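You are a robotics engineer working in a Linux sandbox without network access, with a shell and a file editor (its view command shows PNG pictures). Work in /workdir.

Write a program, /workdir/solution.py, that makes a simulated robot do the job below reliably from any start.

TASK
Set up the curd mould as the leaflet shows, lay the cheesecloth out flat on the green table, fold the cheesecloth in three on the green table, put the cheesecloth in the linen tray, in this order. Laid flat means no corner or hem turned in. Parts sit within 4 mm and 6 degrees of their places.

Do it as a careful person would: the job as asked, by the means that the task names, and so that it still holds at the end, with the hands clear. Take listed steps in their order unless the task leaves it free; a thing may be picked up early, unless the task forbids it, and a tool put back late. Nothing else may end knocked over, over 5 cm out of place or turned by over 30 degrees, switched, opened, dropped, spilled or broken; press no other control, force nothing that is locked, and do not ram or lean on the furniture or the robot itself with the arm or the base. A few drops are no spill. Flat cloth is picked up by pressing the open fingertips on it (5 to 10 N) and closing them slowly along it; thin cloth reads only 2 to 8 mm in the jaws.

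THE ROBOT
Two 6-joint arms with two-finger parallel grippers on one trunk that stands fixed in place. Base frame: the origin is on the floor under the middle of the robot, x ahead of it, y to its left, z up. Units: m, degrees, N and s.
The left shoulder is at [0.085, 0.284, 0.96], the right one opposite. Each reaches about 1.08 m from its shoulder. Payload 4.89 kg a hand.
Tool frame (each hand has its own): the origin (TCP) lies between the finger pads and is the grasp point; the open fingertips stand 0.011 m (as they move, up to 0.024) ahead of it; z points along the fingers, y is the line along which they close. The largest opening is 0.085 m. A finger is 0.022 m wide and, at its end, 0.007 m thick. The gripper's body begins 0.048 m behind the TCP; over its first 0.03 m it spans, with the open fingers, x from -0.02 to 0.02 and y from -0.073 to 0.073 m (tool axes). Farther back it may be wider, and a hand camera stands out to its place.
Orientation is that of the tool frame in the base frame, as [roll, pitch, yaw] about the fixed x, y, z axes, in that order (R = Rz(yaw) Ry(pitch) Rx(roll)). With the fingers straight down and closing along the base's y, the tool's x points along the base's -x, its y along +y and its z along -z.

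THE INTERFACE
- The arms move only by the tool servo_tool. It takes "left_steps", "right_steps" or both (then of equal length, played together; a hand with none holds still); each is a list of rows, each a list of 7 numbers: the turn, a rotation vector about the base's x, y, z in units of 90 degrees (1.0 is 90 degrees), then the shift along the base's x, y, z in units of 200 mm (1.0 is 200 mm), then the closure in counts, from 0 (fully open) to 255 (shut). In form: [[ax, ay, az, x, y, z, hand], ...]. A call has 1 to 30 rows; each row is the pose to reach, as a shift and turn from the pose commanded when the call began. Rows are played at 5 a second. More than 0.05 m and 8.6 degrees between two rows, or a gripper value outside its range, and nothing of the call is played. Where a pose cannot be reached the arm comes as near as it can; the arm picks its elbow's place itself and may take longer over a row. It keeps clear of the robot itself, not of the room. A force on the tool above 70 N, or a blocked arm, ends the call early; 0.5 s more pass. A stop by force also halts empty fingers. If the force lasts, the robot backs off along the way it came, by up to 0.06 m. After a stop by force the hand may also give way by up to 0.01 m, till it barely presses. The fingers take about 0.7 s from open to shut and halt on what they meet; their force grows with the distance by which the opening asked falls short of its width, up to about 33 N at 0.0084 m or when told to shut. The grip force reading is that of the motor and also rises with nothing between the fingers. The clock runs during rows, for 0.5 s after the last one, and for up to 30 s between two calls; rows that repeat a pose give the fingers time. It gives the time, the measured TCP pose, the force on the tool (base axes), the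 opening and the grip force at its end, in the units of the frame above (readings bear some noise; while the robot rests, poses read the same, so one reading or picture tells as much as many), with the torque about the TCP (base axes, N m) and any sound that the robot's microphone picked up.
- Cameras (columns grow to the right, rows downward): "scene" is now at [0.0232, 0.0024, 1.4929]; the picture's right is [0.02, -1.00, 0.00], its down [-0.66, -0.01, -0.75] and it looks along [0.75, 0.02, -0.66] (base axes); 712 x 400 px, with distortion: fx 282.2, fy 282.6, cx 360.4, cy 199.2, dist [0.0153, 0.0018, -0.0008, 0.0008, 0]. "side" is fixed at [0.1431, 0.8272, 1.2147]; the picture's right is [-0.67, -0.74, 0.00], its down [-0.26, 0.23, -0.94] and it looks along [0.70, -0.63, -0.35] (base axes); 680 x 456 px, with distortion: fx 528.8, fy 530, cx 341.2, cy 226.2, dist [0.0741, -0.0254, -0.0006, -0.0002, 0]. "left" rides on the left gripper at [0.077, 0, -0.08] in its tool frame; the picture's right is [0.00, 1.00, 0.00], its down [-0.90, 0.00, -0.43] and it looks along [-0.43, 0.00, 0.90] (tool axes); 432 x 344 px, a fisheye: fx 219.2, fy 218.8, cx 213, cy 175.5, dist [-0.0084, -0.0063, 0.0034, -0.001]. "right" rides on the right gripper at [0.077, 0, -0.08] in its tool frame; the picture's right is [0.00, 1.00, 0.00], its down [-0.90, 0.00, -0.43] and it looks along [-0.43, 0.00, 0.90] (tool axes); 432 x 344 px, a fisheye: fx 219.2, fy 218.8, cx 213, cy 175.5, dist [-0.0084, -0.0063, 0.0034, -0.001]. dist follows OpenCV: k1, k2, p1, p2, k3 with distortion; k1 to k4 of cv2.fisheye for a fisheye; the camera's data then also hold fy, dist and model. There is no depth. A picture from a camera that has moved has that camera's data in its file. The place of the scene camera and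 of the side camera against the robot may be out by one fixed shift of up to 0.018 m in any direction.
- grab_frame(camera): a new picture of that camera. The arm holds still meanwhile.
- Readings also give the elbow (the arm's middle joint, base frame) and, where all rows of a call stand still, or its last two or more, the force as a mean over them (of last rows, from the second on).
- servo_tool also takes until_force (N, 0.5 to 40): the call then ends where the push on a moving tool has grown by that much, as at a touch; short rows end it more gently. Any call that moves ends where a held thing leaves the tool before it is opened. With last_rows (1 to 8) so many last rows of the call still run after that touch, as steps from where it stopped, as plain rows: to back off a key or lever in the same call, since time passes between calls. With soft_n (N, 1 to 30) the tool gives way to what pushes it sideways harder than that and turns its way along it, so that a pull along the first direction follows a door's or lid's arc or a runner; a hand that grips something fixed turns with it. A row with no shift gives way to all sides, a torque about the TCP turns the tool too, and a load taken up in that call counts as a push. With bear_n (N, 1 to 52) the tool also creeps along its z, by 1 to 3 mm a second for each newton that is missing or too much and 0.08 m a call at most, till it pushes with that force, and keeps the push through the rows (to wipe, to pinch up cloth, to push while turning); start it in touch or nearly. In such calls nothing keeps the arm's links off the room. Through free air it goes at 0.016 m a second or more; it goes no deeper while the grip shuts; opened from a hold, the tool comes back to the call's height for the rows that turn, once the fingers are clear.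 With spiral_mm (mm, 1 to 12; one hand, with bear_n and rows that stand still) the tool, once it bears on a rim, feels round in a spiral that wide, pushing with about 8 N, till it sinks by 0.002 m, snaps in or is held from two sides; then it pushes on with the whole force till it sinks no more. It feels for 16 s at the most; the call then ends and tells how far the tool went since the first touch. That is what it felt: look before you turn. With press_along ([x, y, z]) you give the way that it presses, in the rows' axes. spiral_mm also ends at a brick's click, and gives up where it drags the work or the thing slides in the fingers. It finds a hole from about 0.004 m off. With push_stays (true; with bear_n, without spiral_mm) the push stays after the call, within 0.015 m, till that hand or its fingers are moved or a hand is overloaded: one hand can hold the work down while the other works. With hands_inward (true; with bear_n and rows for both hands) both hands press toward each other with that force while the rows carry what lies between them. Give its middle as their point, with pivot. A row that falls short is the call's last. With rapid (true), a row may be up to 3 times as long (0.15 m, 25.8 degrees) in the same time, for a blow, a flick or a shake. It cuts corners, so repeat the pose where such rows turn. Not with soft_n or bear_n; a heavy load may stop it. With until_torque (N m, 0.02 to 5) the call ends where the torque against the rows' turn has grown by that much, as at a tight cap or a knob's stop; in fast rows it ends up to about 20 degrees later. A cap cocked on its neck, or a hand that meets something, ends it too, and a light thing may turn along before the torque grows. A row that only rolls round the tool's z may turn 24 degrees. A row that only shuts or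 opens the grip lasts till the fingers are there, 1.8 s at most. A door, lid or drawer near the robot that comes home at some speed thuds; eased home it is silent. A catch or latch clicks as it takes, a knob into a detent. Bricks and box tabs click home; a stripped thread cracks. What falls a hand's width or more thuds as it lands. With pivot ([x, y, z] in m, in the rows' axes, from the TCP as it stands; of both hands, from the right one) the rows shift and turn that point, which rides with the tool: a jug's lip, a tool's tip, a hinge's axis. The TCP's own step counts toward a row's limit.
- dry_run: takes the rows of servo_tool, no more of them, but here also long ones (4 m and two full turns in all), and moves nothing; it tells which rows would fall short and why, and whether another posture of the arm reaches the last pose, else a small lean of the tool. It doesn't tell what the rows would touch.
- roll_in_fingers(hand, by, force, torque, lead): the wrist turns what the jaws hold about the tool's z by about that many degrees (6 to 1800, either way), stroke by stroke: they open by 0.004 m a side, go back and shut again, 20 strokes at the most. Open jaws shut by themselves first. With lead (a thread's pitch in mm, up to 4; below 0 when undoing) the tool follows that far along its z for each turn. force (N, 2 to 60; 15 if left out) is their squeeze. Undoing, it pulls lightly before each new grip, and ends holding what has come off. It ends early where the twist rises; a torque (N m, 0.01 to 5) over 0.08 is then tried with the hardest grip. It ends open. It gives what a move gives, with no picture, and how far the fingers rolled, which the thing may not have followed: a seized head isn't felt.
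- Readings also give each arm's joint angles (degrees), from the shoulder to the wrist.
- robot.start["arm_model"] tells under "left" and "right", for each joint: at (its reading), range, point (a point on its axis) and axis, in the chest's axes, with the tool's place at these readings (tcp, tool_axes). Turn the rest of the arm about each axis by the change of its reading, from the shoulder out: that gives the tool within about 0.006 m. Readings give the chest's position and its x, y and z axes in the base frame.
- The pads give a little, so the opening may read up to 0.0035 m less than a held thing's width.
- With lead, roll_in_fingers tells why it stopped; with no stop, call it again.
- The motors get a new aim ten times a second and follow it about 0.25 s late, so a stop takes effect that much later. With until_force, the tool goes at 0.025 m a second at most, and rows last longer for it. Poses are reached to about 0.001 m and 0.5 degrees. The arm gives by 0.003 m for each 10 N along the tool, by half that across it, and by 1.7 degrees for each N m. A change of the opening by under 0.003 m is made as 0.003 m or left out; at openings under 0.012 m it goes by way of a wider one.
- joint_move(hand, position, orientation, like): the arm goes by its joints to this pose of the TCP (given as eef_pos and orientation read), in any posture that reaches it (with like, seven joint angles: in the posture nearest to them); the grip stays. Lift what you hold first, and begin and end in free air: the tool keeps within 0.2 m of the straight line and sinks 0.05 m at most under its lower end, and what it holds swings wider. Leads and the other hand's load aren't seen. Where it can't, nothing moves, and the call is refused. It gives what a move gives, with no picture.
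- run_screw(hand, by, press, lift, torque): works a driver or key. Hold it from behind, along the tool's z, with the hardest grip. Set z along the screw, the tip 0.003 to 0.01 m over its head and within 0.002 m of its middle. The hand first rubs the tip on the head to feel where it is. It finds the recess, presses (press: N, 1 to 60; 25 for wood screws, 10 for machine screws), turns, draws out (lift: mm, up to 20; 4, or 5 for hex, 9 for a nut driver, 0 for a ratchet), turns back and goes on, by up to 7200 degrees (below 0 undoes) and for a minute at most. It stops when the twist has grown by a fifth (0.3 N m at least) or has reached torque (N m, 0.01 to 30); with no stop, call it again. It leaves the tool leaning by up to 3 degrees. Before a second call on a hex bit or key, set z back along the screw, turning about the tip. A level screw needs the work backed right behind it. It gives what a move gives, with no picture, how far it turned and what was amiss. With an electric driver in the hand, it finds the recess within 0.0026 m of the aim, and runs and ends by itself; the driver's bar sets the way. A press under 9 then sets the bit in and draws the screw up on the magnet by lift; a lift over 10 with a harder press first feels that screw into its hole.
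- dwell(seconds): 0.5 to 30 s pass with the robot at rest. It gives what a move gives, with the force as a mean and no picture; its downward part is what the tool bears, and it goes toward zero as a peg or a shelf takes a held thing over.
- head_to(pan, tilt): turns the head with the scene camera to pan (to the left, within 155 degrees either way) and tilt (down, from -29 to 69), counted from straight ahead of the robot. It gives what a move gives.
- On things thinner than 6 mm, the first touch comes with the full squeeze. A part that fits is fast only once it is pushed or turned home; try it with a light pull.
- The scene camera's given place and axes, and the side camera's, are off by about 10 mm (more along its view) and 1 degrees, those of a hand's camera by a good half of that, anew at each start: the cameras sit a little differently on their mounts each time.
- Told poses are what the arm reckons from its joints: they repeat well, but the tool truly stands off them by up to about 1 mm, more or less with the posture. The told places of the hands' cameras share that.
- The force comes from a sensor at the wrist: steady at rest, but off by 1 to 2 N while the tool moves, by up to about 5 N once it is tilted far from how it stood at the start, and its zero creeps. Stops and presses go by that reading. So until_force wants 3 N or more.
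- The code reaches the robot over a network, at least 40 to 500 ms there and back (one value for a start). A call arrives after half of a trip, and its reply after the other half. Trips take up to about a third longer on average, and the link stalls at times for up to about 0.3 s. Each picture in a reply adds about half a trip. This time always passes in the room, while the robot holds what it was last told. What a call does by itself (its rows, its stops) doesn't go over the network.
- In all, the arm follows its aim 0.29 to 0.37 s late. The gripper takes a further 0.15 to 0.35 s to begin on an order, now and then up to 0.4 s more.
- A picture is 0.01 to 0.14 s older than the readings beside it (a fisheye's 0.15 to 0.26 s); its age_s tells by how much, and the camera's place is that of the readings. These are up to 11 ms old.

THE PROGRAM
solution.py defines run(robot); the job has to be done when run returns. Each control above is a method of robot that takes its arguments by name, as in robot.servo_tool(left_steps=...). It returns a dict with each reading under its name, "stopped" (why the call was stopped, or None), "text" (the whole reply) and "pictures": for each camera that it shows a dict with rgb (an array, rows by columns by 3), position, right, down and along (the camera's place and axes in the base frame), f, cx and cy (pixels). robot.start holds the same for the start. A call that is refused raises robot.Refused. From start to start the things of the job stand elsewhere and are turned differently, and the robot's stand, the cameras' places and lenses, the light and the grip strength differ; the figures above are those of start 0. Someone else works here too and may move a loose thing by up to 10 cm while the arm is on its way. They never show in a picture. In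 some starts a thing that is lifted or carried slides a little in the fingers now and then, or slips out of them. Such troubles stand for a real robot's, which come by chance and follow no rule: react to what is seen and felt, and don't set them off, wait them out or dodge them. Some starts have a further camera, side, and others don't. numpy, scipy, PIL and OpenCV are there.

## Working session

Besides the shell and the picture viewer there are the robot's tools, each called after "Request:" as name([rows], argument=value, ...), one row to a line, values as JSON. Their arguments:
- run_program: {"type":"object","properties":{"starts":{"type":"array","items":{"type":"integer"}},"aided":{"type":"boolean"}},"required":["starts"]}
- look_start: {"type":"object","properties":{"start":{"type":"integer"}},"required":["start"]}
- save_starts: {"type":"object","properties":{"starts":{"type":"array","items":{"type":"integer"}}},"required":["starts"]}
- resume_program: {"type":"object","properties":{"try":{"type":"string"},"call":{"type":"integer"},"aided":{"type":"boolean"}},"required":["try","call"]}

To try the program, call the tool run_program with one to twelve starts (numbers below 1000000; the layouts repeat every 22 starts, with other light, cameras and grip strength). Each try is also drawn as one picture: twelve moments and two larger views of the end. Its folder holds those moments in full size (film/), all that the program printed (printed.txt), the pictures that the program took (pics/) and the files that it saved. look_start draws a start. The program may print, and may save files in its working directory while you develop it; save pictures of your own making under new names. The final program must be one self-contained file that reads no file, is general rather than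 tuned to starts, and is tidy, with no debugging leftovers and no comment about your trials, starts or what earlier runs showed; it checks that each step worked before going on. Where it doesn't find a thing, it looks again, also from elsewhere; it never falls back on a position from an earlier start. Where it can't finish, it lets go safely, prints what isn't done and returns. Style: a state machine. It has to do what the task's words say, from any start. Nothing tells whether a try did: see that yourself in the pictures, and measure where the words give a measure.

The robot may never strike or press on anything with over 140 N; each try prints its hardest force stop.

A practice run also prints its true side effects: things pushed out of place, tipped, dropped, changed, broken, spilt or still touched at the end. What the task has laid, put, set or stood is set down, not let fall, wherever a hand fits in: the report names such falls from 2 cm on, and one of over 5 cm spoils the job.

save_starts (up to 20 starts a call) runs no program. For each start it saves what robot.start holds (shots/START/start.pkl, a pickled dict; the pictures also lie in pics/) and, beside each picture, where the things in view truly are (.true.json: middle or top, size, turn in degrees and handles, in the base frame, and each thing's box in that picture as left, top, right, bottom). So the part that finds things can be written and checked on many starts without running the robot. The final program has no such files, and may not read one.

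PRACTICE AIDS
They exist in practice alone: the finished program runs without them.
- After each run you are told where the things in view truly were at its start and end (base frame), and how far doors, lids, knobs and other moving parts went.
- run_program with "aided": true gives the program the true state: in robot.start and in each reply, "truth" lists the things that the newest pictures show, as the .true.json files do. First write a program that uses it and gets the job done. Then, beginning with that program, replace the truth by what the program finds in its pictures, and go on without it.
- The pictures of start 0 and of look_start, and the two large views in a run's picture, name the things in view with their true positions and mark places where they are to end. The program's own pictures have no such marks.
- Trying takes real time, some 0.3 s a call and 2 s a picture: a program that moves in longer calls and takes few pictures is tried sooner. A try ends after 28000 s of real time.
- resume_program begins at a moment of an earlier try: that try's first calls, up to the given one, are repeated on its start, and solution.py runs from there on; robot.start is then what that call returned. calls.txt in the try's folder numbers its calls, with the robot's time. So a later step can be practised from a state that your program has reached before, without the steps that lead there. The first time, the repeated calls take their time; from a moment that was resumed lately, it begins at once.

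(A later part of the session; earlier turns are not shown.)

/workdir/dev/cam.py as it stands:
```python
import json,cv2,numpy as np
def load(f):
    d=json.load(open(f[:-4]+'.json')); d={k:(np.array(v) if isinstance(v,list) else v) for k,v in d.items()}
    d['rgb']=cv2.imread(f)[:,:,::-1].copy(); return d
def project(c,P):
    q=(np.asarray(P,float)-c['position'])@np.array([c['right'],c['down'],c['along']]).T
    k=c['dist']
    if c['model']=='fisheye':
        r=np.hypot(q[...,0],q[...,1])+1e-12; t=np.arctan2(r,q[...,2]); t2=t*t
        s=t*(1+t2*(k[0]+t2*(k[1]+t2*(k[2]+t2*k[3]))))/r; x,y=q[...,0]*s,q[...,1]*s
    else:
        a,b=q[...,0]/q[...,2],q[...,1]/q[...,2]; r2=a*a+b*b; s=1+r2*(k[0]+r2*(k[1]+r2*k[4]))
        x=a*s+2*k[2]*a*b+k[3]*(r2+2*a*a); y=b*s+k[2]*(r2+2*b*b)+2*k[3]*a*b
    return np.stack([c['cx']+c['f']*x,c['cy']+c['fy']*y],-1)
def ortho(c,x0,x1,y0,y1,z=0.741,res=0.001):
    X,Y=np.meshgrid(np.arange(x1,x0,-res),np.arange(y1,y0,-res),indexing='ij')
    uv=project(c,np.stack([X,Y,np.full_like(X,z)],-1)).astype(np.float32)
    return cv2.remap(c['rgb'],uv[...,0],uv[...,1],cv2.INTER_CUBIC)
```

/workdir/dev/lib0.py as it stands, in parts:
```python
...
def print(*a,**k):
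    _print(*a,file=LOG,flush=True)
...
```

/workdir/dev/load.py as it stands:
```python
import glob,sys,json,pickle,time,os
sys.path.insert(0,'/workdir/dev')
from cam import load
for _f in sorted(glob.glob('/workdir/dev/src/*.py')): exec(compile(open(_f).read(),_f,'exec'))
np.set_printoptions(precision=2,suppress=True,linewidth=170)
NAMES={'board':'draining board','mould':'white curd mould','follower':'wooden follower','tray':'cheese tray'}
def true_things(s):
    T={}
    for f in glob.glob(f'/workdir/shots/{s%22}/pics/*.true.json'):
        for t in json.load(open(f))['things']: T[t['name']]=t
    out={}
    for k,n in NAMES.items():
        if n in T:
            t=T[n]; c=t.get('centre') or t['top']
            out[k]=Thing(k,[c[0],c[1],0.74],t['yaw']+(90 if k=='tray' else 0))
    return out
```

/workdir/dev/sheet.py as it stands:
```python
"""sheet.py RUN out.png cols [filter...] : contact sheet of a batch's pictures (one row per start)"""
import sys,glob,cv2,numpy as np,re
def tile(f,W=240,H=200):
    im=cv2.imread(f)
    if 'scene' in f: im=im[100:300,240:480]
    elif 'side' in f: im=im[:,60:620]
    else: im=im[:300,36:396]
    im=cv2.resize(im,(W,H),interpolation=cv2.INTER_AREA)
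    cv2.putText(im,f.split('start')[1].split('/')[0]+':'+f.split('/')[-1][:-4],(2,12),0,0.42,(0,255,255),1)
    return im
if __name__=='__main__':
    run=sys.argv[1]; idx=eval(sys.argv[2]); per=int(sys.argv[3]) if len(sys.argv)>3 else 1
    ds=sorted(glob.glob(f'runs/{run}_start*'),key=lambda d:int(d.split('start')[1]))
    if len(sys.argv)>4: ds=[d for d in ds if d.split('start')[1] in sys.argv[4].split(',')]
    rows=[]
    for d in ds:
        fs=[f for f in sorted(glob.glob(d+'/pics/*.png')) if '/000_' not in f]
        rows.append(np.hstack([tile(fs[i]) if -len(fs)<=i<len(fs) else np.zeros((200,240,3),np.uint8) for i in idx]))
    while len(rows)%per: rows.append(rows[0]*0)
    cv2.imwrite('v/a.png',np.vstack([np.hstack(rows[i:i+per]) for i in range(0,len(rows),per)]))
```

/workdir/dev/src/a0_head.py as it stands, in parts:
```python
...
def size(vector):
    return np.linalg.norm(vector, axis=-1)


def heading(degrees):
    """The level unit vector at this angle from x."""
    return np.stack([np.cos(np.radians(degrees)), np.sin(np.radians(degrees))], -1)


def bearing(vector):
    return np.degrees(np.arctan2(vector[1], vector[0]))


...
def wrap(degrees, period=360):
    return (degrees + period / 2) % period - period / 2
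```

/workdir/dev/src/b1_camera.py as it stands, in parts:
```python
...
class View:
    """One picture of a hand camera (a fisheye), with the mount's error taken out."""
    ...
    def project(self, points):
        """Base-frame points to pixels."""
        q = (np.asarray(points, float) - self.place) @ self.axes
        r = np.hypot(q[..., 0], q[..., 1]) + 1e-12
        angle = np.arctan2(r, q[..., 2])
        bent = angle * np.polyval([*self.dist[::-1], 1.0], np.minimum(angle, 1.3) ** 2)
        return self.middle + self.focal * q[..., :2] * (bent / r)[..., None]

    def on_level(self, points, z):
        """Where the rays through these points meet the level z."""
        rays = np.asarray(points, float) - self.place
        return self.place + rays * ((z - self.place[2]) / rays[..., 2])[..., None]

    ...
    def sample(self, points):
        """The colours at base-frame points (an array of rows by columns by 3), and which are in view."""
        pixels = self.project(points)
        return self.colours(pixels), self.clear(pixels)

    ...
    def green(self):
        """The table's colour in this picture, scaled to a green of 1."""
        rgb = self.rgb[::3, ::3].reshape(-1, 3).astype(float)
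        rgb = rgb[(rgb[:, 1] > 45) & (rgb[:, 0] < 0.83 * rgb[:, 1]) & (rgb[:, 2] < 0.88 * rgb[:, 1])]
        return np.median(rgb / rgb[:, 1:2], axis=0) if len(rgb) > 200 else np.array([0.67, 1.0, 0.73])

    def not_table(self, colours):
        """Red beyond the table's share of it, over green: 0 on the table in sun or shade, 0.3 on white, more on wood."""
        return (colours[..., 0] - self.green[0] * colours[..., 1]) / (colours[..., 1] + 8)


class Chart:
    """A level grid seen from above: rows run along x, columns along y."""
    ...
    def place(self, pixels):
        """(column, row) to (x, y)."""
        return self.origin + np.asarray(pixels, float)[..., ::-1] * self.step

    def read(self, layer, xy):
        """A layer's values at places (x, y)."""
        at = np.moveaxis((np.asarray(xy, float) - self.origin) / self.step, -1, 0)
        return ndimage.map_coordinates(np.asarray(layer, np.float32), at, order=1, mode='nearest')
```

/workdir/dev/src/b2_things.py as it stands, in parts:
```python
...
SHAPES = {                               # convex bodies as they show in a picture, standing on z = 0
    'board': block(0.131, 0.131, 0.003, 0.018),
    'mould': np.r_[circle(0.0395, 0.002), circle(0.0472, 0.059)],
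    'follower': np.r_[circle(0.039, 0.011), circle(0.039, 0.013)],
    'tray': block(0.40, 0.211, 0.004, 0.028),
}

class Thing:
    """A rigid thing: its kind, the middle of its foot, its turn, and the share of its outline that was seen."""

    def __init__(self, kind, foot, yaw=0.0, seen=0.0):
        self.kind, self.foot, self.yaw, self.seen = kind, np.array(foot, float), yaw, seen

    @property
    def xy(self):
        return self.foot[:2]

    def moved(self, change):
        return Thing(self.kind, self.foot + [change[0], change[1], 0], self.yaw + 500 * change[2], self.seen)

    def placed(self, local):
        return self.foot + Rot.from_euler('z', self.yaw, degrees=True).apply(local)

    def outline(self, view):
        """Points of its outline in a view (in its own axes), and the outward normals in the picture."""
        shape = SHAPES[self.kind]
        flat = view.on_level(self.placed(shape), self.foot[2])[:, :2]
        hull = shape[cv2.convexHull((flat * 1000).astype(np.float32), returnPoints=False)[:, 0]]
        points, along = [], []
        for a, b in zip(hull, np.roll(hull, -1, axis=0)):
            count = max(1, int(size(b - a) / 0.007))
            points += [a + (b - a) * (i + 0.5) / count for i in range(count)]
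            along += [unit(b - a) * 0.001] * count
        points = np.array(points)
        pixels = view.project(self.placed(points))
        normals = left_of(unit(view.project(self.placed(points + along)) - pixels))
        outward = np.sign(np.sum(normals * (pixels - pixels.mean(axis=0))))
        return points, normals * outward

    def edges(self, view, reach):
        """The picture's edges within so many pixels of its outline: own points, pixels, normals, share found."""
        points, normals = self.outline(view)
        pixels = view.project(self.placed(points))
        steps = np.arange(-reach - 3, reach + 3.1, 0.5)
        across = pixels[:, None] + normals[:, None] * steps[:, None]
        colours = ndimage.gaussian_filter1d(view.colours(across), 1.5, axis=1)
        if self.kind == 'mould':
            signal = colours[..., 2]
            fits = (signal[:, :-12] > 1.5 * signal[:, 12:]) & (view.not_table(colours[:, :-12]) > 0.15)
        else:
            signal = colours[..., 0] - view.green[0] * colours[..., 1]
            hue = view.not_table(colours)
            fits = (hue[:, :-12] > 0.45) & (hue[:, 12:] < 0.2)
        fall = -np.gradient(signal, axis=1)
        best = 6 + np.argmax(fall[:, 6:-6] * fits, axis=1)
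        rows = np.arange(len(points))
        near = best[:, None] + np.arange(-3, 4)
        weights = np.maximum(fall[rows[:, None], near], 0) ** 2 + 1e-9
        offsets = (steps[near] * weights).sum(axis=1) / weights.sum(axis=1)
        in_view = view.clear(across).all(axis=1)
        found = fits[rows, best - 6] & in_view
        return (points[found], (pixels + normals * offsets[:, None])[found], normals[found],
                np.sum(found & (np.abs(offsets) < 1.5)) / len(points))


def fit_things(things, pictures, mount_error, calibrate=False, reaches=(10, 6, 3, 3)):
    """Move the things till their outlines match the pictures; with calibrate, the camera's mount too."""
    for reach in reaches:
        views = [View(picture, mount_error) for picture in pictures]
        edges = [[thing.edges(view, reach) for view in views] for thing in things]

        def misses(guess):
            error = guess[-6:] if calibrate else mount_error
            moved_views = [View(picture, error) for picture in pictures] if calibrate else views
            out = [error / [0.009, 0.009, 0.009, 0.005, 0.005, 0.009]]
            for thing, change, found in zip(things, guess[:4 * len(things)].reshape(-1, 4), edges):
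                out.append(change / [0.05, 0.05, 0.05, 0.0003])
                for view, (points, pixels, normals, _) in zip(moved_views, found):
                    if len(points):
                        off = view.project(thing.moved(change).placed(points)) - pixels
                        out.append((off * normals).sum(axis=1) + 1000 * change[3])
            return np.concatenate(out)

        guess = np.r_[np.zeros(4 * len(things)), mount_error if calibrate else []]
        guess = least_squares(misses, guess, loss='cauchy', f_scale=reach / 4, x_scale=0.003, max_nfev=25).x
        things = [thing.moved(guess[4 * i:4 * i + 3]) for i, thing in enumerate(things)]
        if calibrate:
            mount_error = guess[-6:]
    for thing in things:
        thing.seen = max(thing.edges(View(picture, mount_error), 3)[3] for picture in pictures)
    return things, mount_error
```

View /workdir/v/a.png

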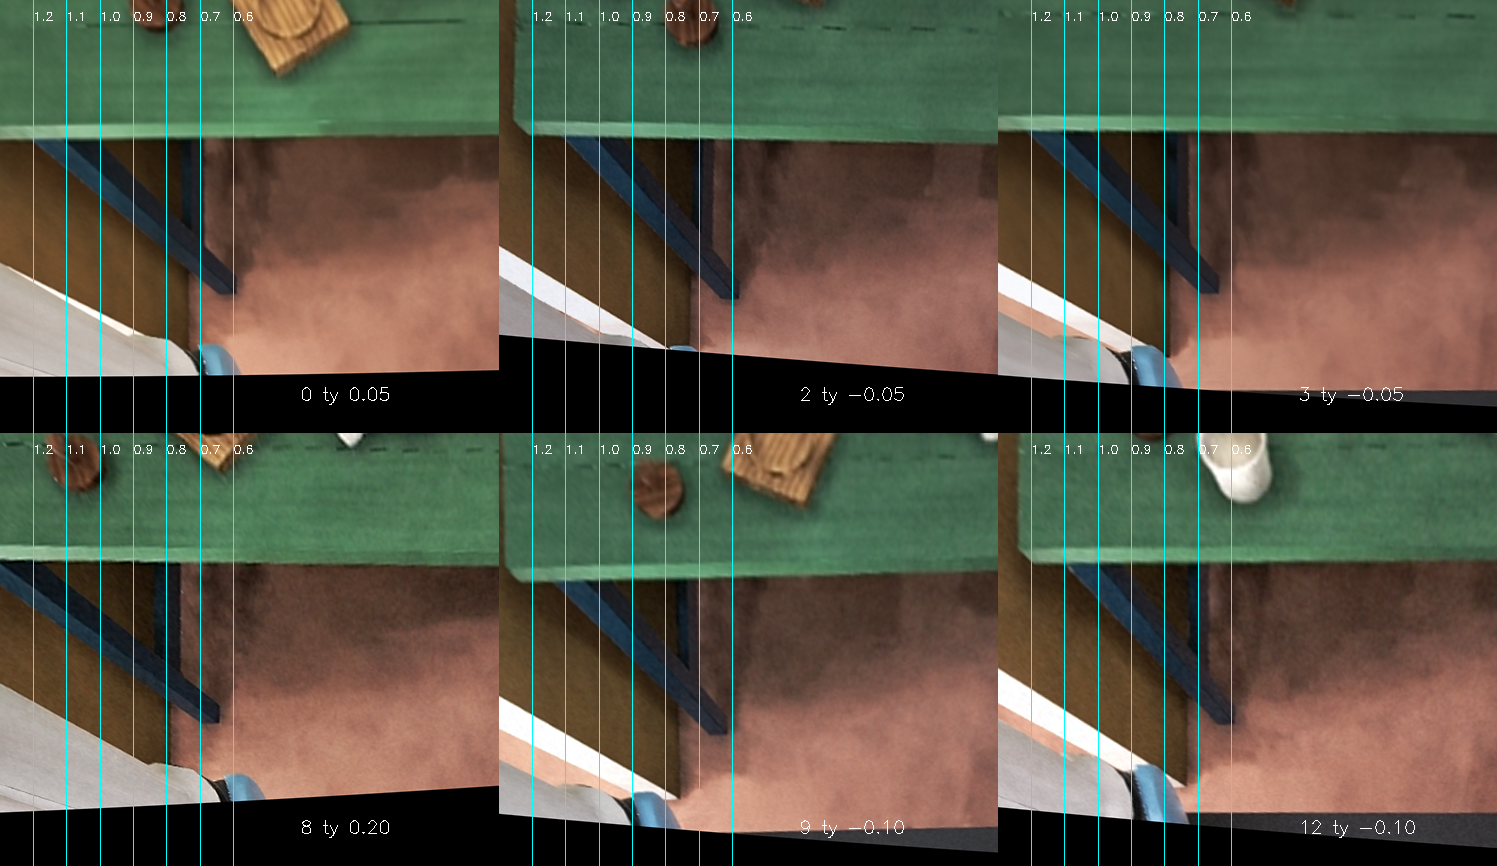

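```bash
cd /workdir; cat dev/e3.py; echo ------; cat dev/e4.py | head -50; python - <<'E'
import json,glob
for s in range(20):
    T={}
    for f in glob.glob(f'/workdir/shots/{s}/pics/*.true.json'):
        for t in json.load(open(f))['things']: T[t['name']]=t
    ty=T['green table']['top'][1]; l=T['leaflet']
    print(s,l['centre'][0],round(l['centre'][1]-ty,3),l['yaw'],[ (n,t.get('centre'),round(t['centre'][1]-ty,2)) for n,t in T.items() if n not in('leaflet','green table','cheese tray','draining board','white curd mould','wooden follower')])
E
python dev/sheet.py 004 '[-2,-1]' 3
```

```text
def run(robot):
    b=Rig(robot)
    start=int(os.getcwd().split('start')[-1])
    c=b.cloth(); oc=np.array(c['own_corners']); cen=np.array(c['centre'])
    ty=[t for t in robot.start['truth'] if t['name']=='cheese tray'][0]['top'][1]+0.35
    yc=ty-0.055
    k=oc[3] if np.linalg.norm(oc[3,:2]-cen[:2])>np.linalg.norm(oc[1,:2]-cen[:2])-0.01 else oc[1]
    d=cen[:2]-k[:2]; d/=np.linalg.norm(d)
    h='left' if k[1]>cen[1] else 'right'; o=OTHER[h]
    yaw=np.degrees(np.arctan2(d[1],d[0]))-90; yaw=(yaw+90)%180-90; yaw=np.clip(yaw,-30,30)
    p=k[:2]+d*0.004
    q=[p[0]-0.03,p[1],0.90]
    b.go({o:([0.55,0.45*SG[o],1.08],down()),h:(q,leaned(h,q,yaw))})
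    b.pic(h)
    pinch(b,h,p,yaw,look=True)
    q=[0.72,yc,1.24]
    b.go({h:(b.pos(h)+[-0.02,0,0.05],)},{h:(q,outward(h,q))})
    b.pic('scene')
    if start%2:
        q=[0.98,yc,0.79]
        b.go({h:([0.53,yc,1.22],down())},{h:([0.53,yc,0.95],)},{h:([0.60,yc,0.80],)},{h:(q,outward(h,q)),'v':0.035})
    else:
        q=[0.93,yc,1.2]
        b.go({h:(q,outward(h,q))},{h:(),'n':3},{h:([0.9,yc,1.12],outward(h,[0.9,yc,1.12]))},{h:([0.62,yc,0.82],down())},{h:([0.55,yc,0.80],down())})
    b.pic('scene'); b.pic(h)
    q=[0.80,yc+SG[o]*0.2,1.0]
    b.move(o,q,outward(o,q))
    b.pic(o)
------
def run(robot):
    b=Rig(robot); b.pic('scene')
    oc=np.array(b.cloth()['own_corners']); yc=-0.02
    b.move('right',[0.50,-0.10,0.82],down())
    b.pic('scene')
    oc=np.array(b.cloth()['own_corners'])
    q=[0.76,0.0,0.92]; b.move('left',q,down()); b.pic('left')
    pinch(b,{'left':(oc[0,:2]+[-0.012,0.005],-30)})
    b.pic('left')
    b.go({'left':(b.pos('left')+[0,0,0.05],),'right':()},{'left':([0.7,yc+0.13,1.1],down(0)),'right':([0.7,yc-0.13,1.1],down(0))})
    b.pic('scene');b.pic('side')
    b.go({'left':([0.7,yc+0.17,1.1],),'right':([0.7,yc-0.17,1.1],),'v':0.004},until_force=3)
    b.pic('scene');b.pic('side')
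    s=(b.pos('left')[1]-b.pos('right')[1])/2-0.004
    def both(x,z,**k):
        return {**{h:([x,yc+SG[h]*s,z],outward(h,[x,yc+SG[h]*s,z])) for h in HANDS},**k}
    b.go(both(0.53,1.1),both(0.53,0.95),both(0.60,0.80),both(0.88,0.785,v=0.03),both(0.895,0.772,v=0.01))
    b.pic('scene');b.pic('side')
    b.go({h:(None,None,counts(0.03)) for h in HANDS},{h:(b.pos(h)+[0,0,0.06],) for h in HANDS})
    b.go({'right':([0.6,-0.4,1.05],down(),0),'left':([0.79,yc,0.98],down(),0)})
    b.pic('left');b.pic('scene');b.pic('side')
0 1.064 0.43 -90.0 [('cheesecloth', [0.844, 0.016, 0.759], -0.03), ('linen tray', [0.825, -0.3, 0.755], -0.35)]Traceback (most recent call last):
  File "<stdin>", line 6, in <module>
KeyError: 'green table'
```

View /workdir/v/a.png

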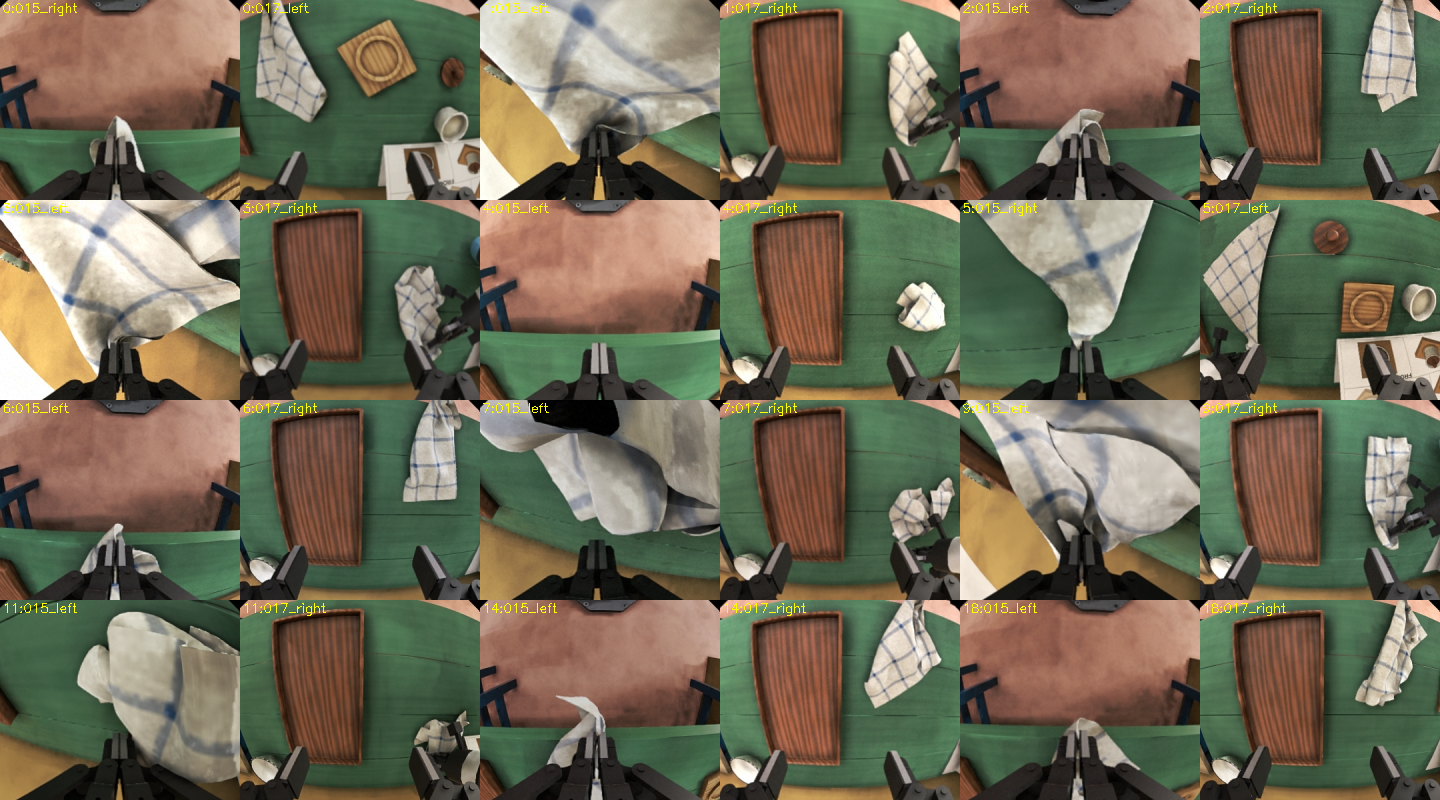

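```bash
cd /workdir; grep -h "play" runs/01[0-9]_start0/log.txt runs/020_start0/log.txt runs/008_start3/log.txt | grep -o "w0\.0[2-7][0-9]* gf[0-3] " | sort | uniq -c | sort -k2 | awk '$1>1'; python - <<'E'
import json,glob
for s in range(20):
    T={}
    for f in glob.glob(f'/workdir/shots/{s}/pics/*.true.json'):
        for t in json.load(open(f))['things']: T[t['name']]=t
    ty=T['cheese tray']['top'][1]+.35; l=T['leaflet']
    print(s,l['centre'][0],round(l['centre'][1]-ty,3),l['yaw'],[ (n,t.get('centre'),round(t['centre'][1]-ty,2)) for n,t in T.items() if n not in('leaflet','green table','cheese tray','linen tray','draining board','white curd mould','wooden follower')])
E
cat runs/018_start0/log.txt | cut -c1-200 | head -20; cat runs/020_start0/calls.txt | tail -5 | cut -c1-300
```

```text
      2 w0.0352 gf0 
      6 w0.0355 gf0 
     25 w0.0360 gf0 
      4 w0.0360 gf1 
      2 w0.0365 gf0 
      6 w0.0365 gf1 
      6 w0.0400 gf0 
      4 w0.0493 gf0 
      2 w0.0495 gf0 
      2 w0.0620 gf0 
      3 w0.0628 gf0 
      5 w0.0633 gf0 
      2 w0.0673 gf0 
      2 w0.0675 gf1 
0 1.064 0.43 -90.0 [('cheesecloth', [0.844, 0.016, 0.759], -0.03)]
#1 pic left 083_left.png ([[0.91, 0.152, 0.741], [0.918, -0.148, 0.741], [0.602, -0.154, 0.741], [0.612, 0.163, 0.744]], 0.98, 0.754)
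#2 play t=104.0 real=11 left [0.6312, 0.0553, 0.7629] F[0.1, -0.3, 1.1] w0.0675 gf0 right [0.8878, 0.0521, 0.7626] F[0.4, 0.1, 1.2] w0.0673 gf0 
#3 play t=105.3 real=17 left [0.631, 0.0551, 0.7581] F[-1.5, 0.4, 5.8] w0.0685 gf1 right [0.8877, 0.0531, 0.7599] F[-0.2, -0.4, 5.5] w0.0675 gf1 
#4 play t=109.3 real=38 left [0.6316, 0.0545, 0.7698] F[-1.3, -2.3, 12.6] w0.0080 gf23 right [0.8874, 0.0536, 0.7672] F[0.8, 1.0, 6.1] w0.0020 gf30 
#5 pic left 088_left.png ([[0.919, 0.13, 0.741], [0.912, -0.13, 0.741], [0.598, -0.127, 0.741], [0.618, 0.136, 0.744]], 0.86, 0.762)
#6 pic right 089_right.png ([[0.919, 0.13, 0.741], [0.912, -0.13, 0.741], [0.598, -0.127, 0.741], [0.618, 0.136, 0.744]], 0.86, 0.762)
#7 pic side 090_side.png ([[0.919, 0.13, 0.741], [0.912, -0.13, 0.741], [0.598, -0.127, 0.741], [0.618, 0.136, 0.744]], 0.86, 0.762)
#8 play t=112.2 real=60 left [0.6265, -0.0176, 0.8331] F[4.0, 0.1, 0.6] w0.0025 gf5 right [0.8897, -0.0231, 0.8346] F[-4.0, 0.0, 0.3] w0.0020 gf30 
#9 pic side 093_side.png ([[0.915, 0.004, 0.741], [0.904, -0.134, 0.741], [0.59, -0.121, 0.741], [0.624, 0.018, 0.751]], 0.45, 0.826)
#10 play t=114.6 real=79 left [0.6253, -0.094, 0.7823] F[5.7, 0.0, 5.4] w0.0027 gf6 right [0.8963, -0.0967, 0.7811] F[-5.7, 0.0, 0.6] w0.0020 gf29 
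#11 pic side 095_side.png ([[0.912, -0.039, 0.767], [0.903, -0.127, 0.741], [0.595, -0.126, 0.741], [0.615, -0.043, 0.746]], 0.34, 0.773)
#12 play t=118.2 real=100 left [0.623, -0.0932, 0.8394] F[-0.1, -0.8, 0.5] w0.0493 gf0 right [0.8988, -0.0973, 0.8406] F[0.3, 0.1, -0.1] w0.0488 gf0 
#13 pic side 098_side.png ([[0.915, -0.044, 0.759], [0.904, -0.127, 0.741], [0.596, -0.129, 0.741], [0.614, -0.041, 0.743]], 0.34, 0.769)
#14 play t=122.8 real=109 left [0.8001, -0.0502, 0.9693] F[-0.7, 0.0, 0.7] w0.0853 gf0 right [0.5997, -0.3996, 1.0499] F[0.0, -0.1, -0.1] w0.0848 gf0 
#15 pic left 100_left.png ([[0.915, -0.044, 0.759], [0.904, -0.127, 0.741], [0.596, -0.129, 0.741], [0.614, -0.041, 0.743]], 0.34, 0.769)
#16 pic side 101_side.png ([[0.915, -0.044, 0.759], [0.904, -0.127, 0.741], [0.596, -0.129, 0.741], [0.614, -0.041, 0.743]], 0.34, 0.769)
91 147.1 s grab_frame
92 149.1 s servo_tool
93 152.2 s servo_tool
94 152.4 s grab_frame
95 152.6 s grab_frameTraceback (most recent call last):
  File "<stdin>", line 6, in <module>
KeyError: 'leaflet'
```

```bash
cd /workdir; python - <<'E'
import json,glob
for s in range(20):
    T={}
    for f in glob.glob(f'/workdir/shots/{s}/pics/*.true.json'):
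        for t in json.load(open(f))['things']: T[t['name']]=t
    ty=T['cheese tray']['top'][1]+.35; l=T.get('leaflet')
    print(s,l and (l['centre'][0],round(l['centre'][1]-ty,3),l['yaw']),[ (n,t['centre'][0],round(t['centre'][1]-ty,2)) for n,t in T.items() if n not in('leaflet','green table','cheese tray','linen tray','draining board','white curd mould','wooden follower')])
E
ls shots/1/pics shots/2/pics
```

```text
0 (1.064, 0.43, -90.0) [('cheesecloth', 0.844, -0.03)]
1 None [('cheesecloth', 0.842, 0.0)]
2 None [('cheesecloth', 0.866, -0.06)]
3 (1.043, 0.412, -89.0) [('cheesecloth', 0.88, -0.01)]
4 None [('cheesecloth', 0.856, -0.03)]
5 None [('cheesecloth', 0.798, 0.01)]
6 None [('cheesecloth', 0.903, -0.05)]
7 None [('cheesecloth', 0.809, -0.02)]
8 None [('cheesecloth', 0.807, -0.05)]
9 None [('cheesecloth', 0.815, -0.05)]
10 None [('cheesecloth', 0.851, 0.01)]
11 None [('cheesecloth', 0.908, -0.02)]
12 None [('cheesecloth', 0.822, -0.01)]
13 None [('cheesecloth', 0.89, 0.05)]
14 None [('cheesecloth', 0.857, 0.0)]
15 None [('cheesecloth', 0.842, -0.04)]
16 None [('cheesecloth', 0.765, 0.0)]
17 None [('cheesecloth', 0.833, -0.03)]
18 None [('cheesecloth', 0.873, -0.05)]
19 (1.051, 0.448, -91.0) [('cheesecloth', 0.818, -0.0)]
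shots/1/pics:
000_left.json
000_left.png
000_left.true.json
000_right.json
000_right.png
000_right.true.json
000_scene.json
000_scene.png
000_scene.true.json
000_side.json
000_side.png
000_side.true.json

shots/2/pics:
000_left.json
000_left.png
000_left.true.json
000_right.json
000_right.png
000_right.true.json
000_scene.json
000_scene.png
000_scene.true.json
000_side.json
000_side.png
000_side.true.json
```

```bash
cd /workdir; python - <<'E'
s=open('dev/src/b2_things.py').read()
a=s.index('class Thing'); b=s.index('    def outline(')
s=s[:a]+'''class Thing:
    """A rigid thing: its kind, the middle of its foot, its turn, and the share of its outline that was seen."""

    def __init__(self, kind, foot, turn=Rot.identity(), seen=0.0):
        self.kind, self.foot, self.turn, self.seen = kind, np.array(foot, float), turn, seen
        self.xy = self.foot[:2]
        self.yaw = bearing(turn.apply([1, 0, 0]))
        self.up = turn.apply([0, 0, 1])
        self.tilt = np.degrees(np.arccos(min(self.up[2], 1.0)))

    def moved(self, change):
        """Shifted by change[:3] and turned about its foot by the rotation vector change[3:6]."""
        return Thing(self.kind, self.foot + change[:3], Rot.from_rotvec(change[3:6]) * self.turn)

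    def placed(self, local):
        return self.foot + self.turn.apply(local)

'''+s[b:]
s=s.replace("""                np.sum(found & (np.abs(offsets) < 1.5)) / len(points))""","""                np.sum(found & (np.abs(offsets) < 1.5)) / max(in_view.sum(), len(points) / 2))""")
s=s.replace("flat = view.on_level(self.placed(shape), self.foot[2])[:, :2]","flat = view.on_level(self.placed(shape), view.place[2] - 0.2)[:, :2]")
a=s.index('def fit_things')
s=s[:a]+'''STANDING = np.array([0.05, 0.05, 1e-4, 1e-3, 1e-3, 0.3])      # how far a fit may shift and turn a thing
LOOSE = np.array([0.02, 0.02, 0.006, 0.1, 0.1, 0.3])
MOUNT_PLAY = np.array([0.009, 0.009, 0.009, 0.005, 0.005, 0.009])


def fit_outline(thing, pictures, mount_error, play=STANDING, calibrate=False):
    """Move a thing till its outline matches the pictures; with calibrate, the camera on its mount too."""
    guess = np.r_[np.zeros(7), mount_error if calibrate else []]

    def unpack(guess):
        error = guess[7:] if calibrate else mount_error
        return thing.moved(guess[:6]), [View(picture, error) for picture in pictures], error

    def misses(guess, edges):
        moved, views, error = unpack(guess)
        out = [guess[:6] / play, guess[6:7] / 0.0003, error / MOUNT_PLAY]
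        for view, (points, pixels, normals, _) in zip(views, edges):
            if len(points):
                out.append(((view.project(moved.placed(points)) - pixels) * normals).sum(axis=1) + 1000 * guess[6])
        return np.concatenate(out)

    for reach in (14, 8, 4, 3):
        moved, views, _ = unpack(guess)
        edges = [moved.edges(view, reach) for view in views]
        guess = least_squares(misses, guess, args=(edges,), loss='cauchy', f_scale=reach / 4, x_scale='jac',
                              max_nfev=20).x
    moved, views, error = unpack(guess)
    moved.seen = min(moved.edges(view, 3)[3] for view in views)
    return moved, error


def colour_layers(view, chart):
    """Where a chart shows bare table, wood and white, and where it is in view."""
    colours, seen = view.sample(chart.points)
    hue, blue = view.not_table(colours), colours[..., 2] / colours[..., 1] - view.green[2]
    table = seen & (np.abs(hue) < 0.15) & (np.abs(blue) < 0.14)
    return table, seen & (hue > 0.55), seen & (hue > 0.15) & (hue < 0.55) & (blue > 0.03), seen


def guesses(kind, view, level, count=3):
    """The likeliest places of a thing: its colour within its footprint, and green table all round."""
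    shape = SHAPES[kind]
    x, y = view.place[:2]
    chart = Chart(x - 0.4, x + 0.5, y - 0.5, y + 0.5, level + shape[:, 2].mean(), 0.005)
    table, wood, white, seen = colour_layers(view, chart)
    inner, outer = ((layer + 0.5 * ~seen).astype(np.float32) for layer in (white if kind == 'mould' else wood, table))
    half = np.abs(shape[:, :2]).max(axis=0)
    span = np.arange(-(size(half) // chart.step) - 6, size(half) // chart.step + 7) * chart.step
    grid = np.dstack(np.meshgrid(span, span, indexing='ij'))
    yaws = {'board': np.arange(0, 90, 7.5), 'tray': np.arange(-90, 90, 4.0)}.get(kind, [0.0])
    scores = []
    for yaw in yaws:
        local = np.abs(np.dstack([grid @ heading(yaw), grid @ heading(yaw + 90)]))
        beyond = (local - half).max(axis=2) if len(yaws) > 1 else size(local) - half[0]
        inside, around = beyond < -0.003, (beyond > 0.006) & (beyond < 0.025)
        scores.append(cv2.filter2D(inner, -1, inside / inside.sum()) + cv2.filter2D(outer, -1, around / around.sum()))
    best = np.max(scores, axis=0)
    peaks = np.argwhere((best == ndimage.maximum_filter(best, 9)) & (best > 1.45))
    peaks = sorted(peaks, key=lambda peak: -best[tuple(peak)])[:count]
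    return [Thing(kind, [*chart.xy[i, j], level],
                  Rot.from_euler('z', yaws[int(np.argmax([score[i, j] for score in scores]))], degrees=True))
            for i, j in peaks]


def spot(kind, picture, mount_error, level):
    """The thing of this kind that stands on the table in a picture, or None."""
    fits = [fit_outline(guess, [picture], mount_error)[0] for guess in guesses(kind, View(picture, mount_error), level)]
    return max((fit for fit in fits if fit.seen > 0.62), key=lambda fit: fit.seen, default=None)
'''
open('dev/src/b2_things.py','w').write(s)
E
cat > dev/t_spot.py <<'E'
exec(open('/workdir/dev/load.py').read())
for s in (0,2,3,8,9,12):
    fs=[f for f in sorted(glob.glob(f'runs/008_start{s}/pics/*.png')) if '/000_' not in f]
    T=true_things(s); E={}
    for h,ff,k in (('left',fs[1:9:2],'board'),('right',fs[2:9:2],'tray')):
        P=[load(f) for f in ff]; t=time.time()
        g=guesses(k,View(P[0]),0.74)
        x,e=fit_outline(g[0],P,np.zeros(6),calibrate=True); E[h]=e
        print(s,h,len(g),(g[0].xy-T[k].xy)*1000,np.degrees(e[:3]),e[3:]*1000,(x.xy-T[k].xy)*1000,round(wrap(x.yaw-T[k].yaw,90),1),round(x.seen,2),'%.1fs'%(time.time()-t))
    for f in fs[1:10:2]:
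        o=[]
        for k in ('board','mould','follower'):
            F=[fit_outline(g,[load(f)],E['left'])[0] for g in guesses(k,View(load(f),E['left']),0.74)]
            o.append(k+' '+' '.join('%.2f%s'%(x.seen,np.round((x.xy-T[k].xy)*1000,1)) for x in F))
        print('    ',*o,sep=' | ')
E
python dev/t_spot.py
```

```text
Traceback (most recent call last):
  File "/workdir/dev/t_spot.py", line 4, in <module>
    T=true_things(s); E={}
  File "<string>", line 15, in true_things
  File "/workdir/dev/src/b2_things.py", line 26, in __init__
    self.yaw = bearing(turn.apply([1, 0, 0]))
                       ^^^^^^^^^^
AttributeError: 'float' object has no attribute 'apply'
```

```bash
cd /workdir; sed -i "s/,0.74\],t\['yaw'\]+(90 if k=='tray' else 0))/,0.74],Rot.from_euler('z',t['yaw']+(90 if k=='tray' else 0),degrees=True))/" dev/load.py; python dev/t_spot.py
```

```text
0 left 1 [ 6.2 -7.6] [-0.19  0.02  0.39] [ 1.57 -5.99  1.2 ] [-1.37  0.31] 0.1 0.93 0.5s
0 right 1 [-3.4 -0.8] [-0.49  0.    0.79] [ 1.16  0.37 -2.1 ] [-1.98 -1.48] -0.4 0.33 0.9s
     | board 0.95[-1.2  0.1] | mould 0.38[ -58.9 -409.6] 0.27[ -60.9 -487.7] 0.76[-1.1 -0.4] | follower 1.00[-1.6 -0.2] 0.26[ -10.3 -159.6]
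     | board 1.00[-1.4  0.4] | mould 0.03[ 102.8 -157.2] | follower 1.00[-0.7  0.1] 0.26[  -7.8 -161.7] 0.24[  21.9 -211.3]
     | board 1.00[-1.3  0.3] | mould 0.80[-0.6 -0.2] | follower 1.00[-1.3  0.5] 0.26[ -12.7 -157.1]
     | board 0.97[-1.5  0.3] 0.50[106.4 544.8] | mould 0.38[ -68.  -390.4] 0.78[ 0.8 -0.6] | follower 0.76[-1.5 -0.1] 0.21[ -10.  -157.9] 0.24[ -61. -188.]
     | board 0.45[178.8 544.9] | mould 0.81[-1.   0.1] 0.81[-1.1  0.1] | follower 1.00[-0.8  1. ] 0.36[  25.6 -212.4]
2 left 1 [-1.3  6.1] [ 0.55 -0.06  0.26] [ -0.37   4.32 -15.92] [0.76 0.14] -0.2 0.91 0.5s
2 right 1 [ -1.1 -10.1] [-0.13  0.1   0.2 ] [ 4.21 -1.73  2.5 ] [ 0.41 -0.55] -0.1 0.26 0.9s
     | board 0.94[0.9 0. ] | mould 0.98[ 0.7 -0.1] 0.04[  23.9 -635.4] | follower 1.00[ 0.2 -0.4] 0.35[ 150.4 -140.4] 0.21[  67.4 -169.5]
     | board 0.91[0.8 0.2] | mould 0.77[-0.2  0.1] 0.11[ 182.2 -277. ] | follower 1.00[-0.4 -0.5] 0.16[  71.9 -168.6] 0.26[ 126.8 -192.8]
     | board 1.00[0.9 0.1] | mould 0.95[ 1.3 -0.4] | follower 1.00[ 0.3 -0.7] 0.34[  65.6 -171.2] 0.38[  90.2 -116.6]
     | board 1.00[0.6 0.1] | mould 0.97[1.9 1.8] 0.57[  63.3 -548.2] | follower 0.89[0.6 0.4] 0.29[  65.3 -167.8] 0.29[  88.6 -112.8]
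     | board 0.98[1.6 0.4] | mould 0.98[ 1.1 -0.2] | follower 1.00[ 0.7 -0.7]
3 left 1 [2.1 1.3] [-0.12 -0.89  0.74] [ 5.16 -3.94  0.94] [-1.18 -0.25] -0.5 0.96 0.5s
3 right 2 [-1.4  1.1] [-0.26 -0.04  0.51] [ 2.09  3.06 -3.78] [0.13 0.25] -0.3 0.31 0.8s
     | board 0.98[-1.3  1.1] | mould 0.41[  -0.7 -566.8] 1.00[ 2.6 -2.2] | follower 1.00[ 0.2 -0.1] 0.29[ -42.  -124.2] 0.24[ -73.1 -174.1]
     | board 1.00[-0.7 -0.7] | mould  | follower 0.29[  14.2 -157.5] 0.26[ -17.1 -208.7] 0.24[ -68.8 -176.8]
     | board 1.00[-2.4 -0.9] | mould 0.91[ 4.6 -2.8] | follower 1.00[ 1.2 -1.8] 0.36[ -19.9 -211.2] 0.26[ -75.6 -177.1]
     | board 1.00[-1.2 -0.7] | mould 0.94[ 2.5 -2.8] 1.00[ 3.2 -3. ] 0.54[   3.6 -574.5] | follower 0.77[ 0.7 -1. ] 0.29[ -75.4 -173.8] 0.26[ -44.4 -123.2]
     | board 0.92[-5.1 -2.8] | mould 0.96[0.4 3.4] | follower 0.79[-1.9  1.1] 0.11[   3.1 -162.3] 0.29[ -43.9 -121. ]
8 left 1 [-4.8  7.9] [-1.03  0.09 -0.32] [ -0.52  -0.43 -14.64] [-0.44 -0.26] 0.7 0.89 0.5s
8 right 1 [-2.7  1. ] [0.47 0.16 0.31] [-3.49  2.58 -2.88] [-2.02 -0.11] -0.2 0.31 0.9s
     | board 0.89[0.3 0.1] | mould 0.97[-2.   2.8] 0.21[ -49.9 -484.9] | follower 1.00[-2.1  0.5] 0.24[  77.2 -159.7] 0.34[ 126.  -199.3]
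     | board 1.00[-0.5 -0.4] | mould 0.92[-2.6  1.8] | follower 1.00[-2.7  0.1] 0.26[  87.7 -244.4] 0.29[  79.  -159.8]
     | board 0.99[-1.1 -0.3] | mould 1.00[-1.1  3.2] | follower 1.00[-2.1  1.9] 0.26[  73.3 -158.9] 0.34[  88.  -249.2]
     | board 1.00[-0.5 -0.4] | mould 1.00[-2.6  2.2] 0.35[ -56.1 -489.6] | follower 0.95[-3.1 -0.1] 0.24[  36.4 -204.1] 0.26[  74.8 -157.5]
     | board 0.86[0.3 0.9] | mould 0.96[-1.6  0.9] 0.98[-1.6  0.9] | follower 1.00[-0.8  0. ]
9 left 1 [-1.   1.7] [ 0.01 -0.29 -0.73] [-3.8   2.26  2.  ] [-0.01 -1.26] 0.5 0.91 0.4s
9 right 1 [ -7.7 -10.1] [-0.03  0.04 -0.23] [ 3.79 -0.21  4.9 ] [-0.69 -1.45] 0.0 0.26 0.6s
     | board 1.00[ 0.7 -1.1] 0.45[ 81.9 480.9] | mould 0.92[-1.  0.] 0.43[ -33.7 -454. ] 0.15[ -92.5 -521.7] | follower 1.00[-1.  -1.8] 0.29[  94.5 -171.3]
     | board 1.00[-0.1 -1.4] | mould  | follower 1.00[-1.4 -1.2] 0.22[  17.  -199.8] 0.26[  39.  -146.3]
     | board 1.00[-0.4 -1.8] | mould 0.75[-1.2  1.6] | follower 1.00[-2.2 -0.3] 0.29[  70.1 -226.9] 0.26[  38.2 -145.3]
     | board 1.00[-0.2 -1.3] | mould 0.96[-1.3  0.6] 0.43[ -35.8 -452.9] 0.31[ -34.1 -453.6] | follower 0.97[-2.3 -1.6] 0.24[  72.1 -225.9] 0.18[  37.6 -147.1]
     | board 0.89[ 0.5 -1.6] 0.47[149.6 481.4] | mould 1.00[-1.5 -1.2] | follower 0.26[  95.  -167.5]
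12 left 1 [-10.1   9.8] [ 0.11  0.07 -0.48] [-7.08  6.21  3.06] [-1.12  0.42] 0.1 0.83 0.4s
12 right 2 [-9.   1.5] [-0.47  0.31  0.78] [ 0.87  8.82 -3.81] [-0.6   0.76] -0.2 0.37 0.6s
     | board 0.94[-1.   0.3] | mould 1.00[0.3 2.1] 0.32[ 152.6 -280.9] 0.29[ 110.3 -366.6] | follower 1.00[0.5 1.3] 0.29[  70.5 -141.8] 0.26[  60.  -199.9]
     | board 0.95[-1.   0.5] | mould 0.90[0.2 2.2] | follower 0.84[0.  0.2] 0.84[0.1 0.2] 0.29[ 122.8 -210.3]
     | board 0.98[-1.2  0.5] | mould 0.88[0.4 1.8] | follower 1.00[1.  1.2] 0.42[  69.4 -142.5]
     | board 0.83[-1.4  0.4] 0.50[-21.7 448.9] | mould 1.00[0.8 2.4] 0.40[ 147.8 -263.8] | follower 0.76[0.8 2. ] 0.29[  55.4 -198.2] 0.32[  66.5 -139.8]
     | board 0.74[-1.4 -0.2] | mould 1.00[0.5 2. ] | follower 0.29[  66.9 -140. ] 0.23[-232.2 -274.8]
```

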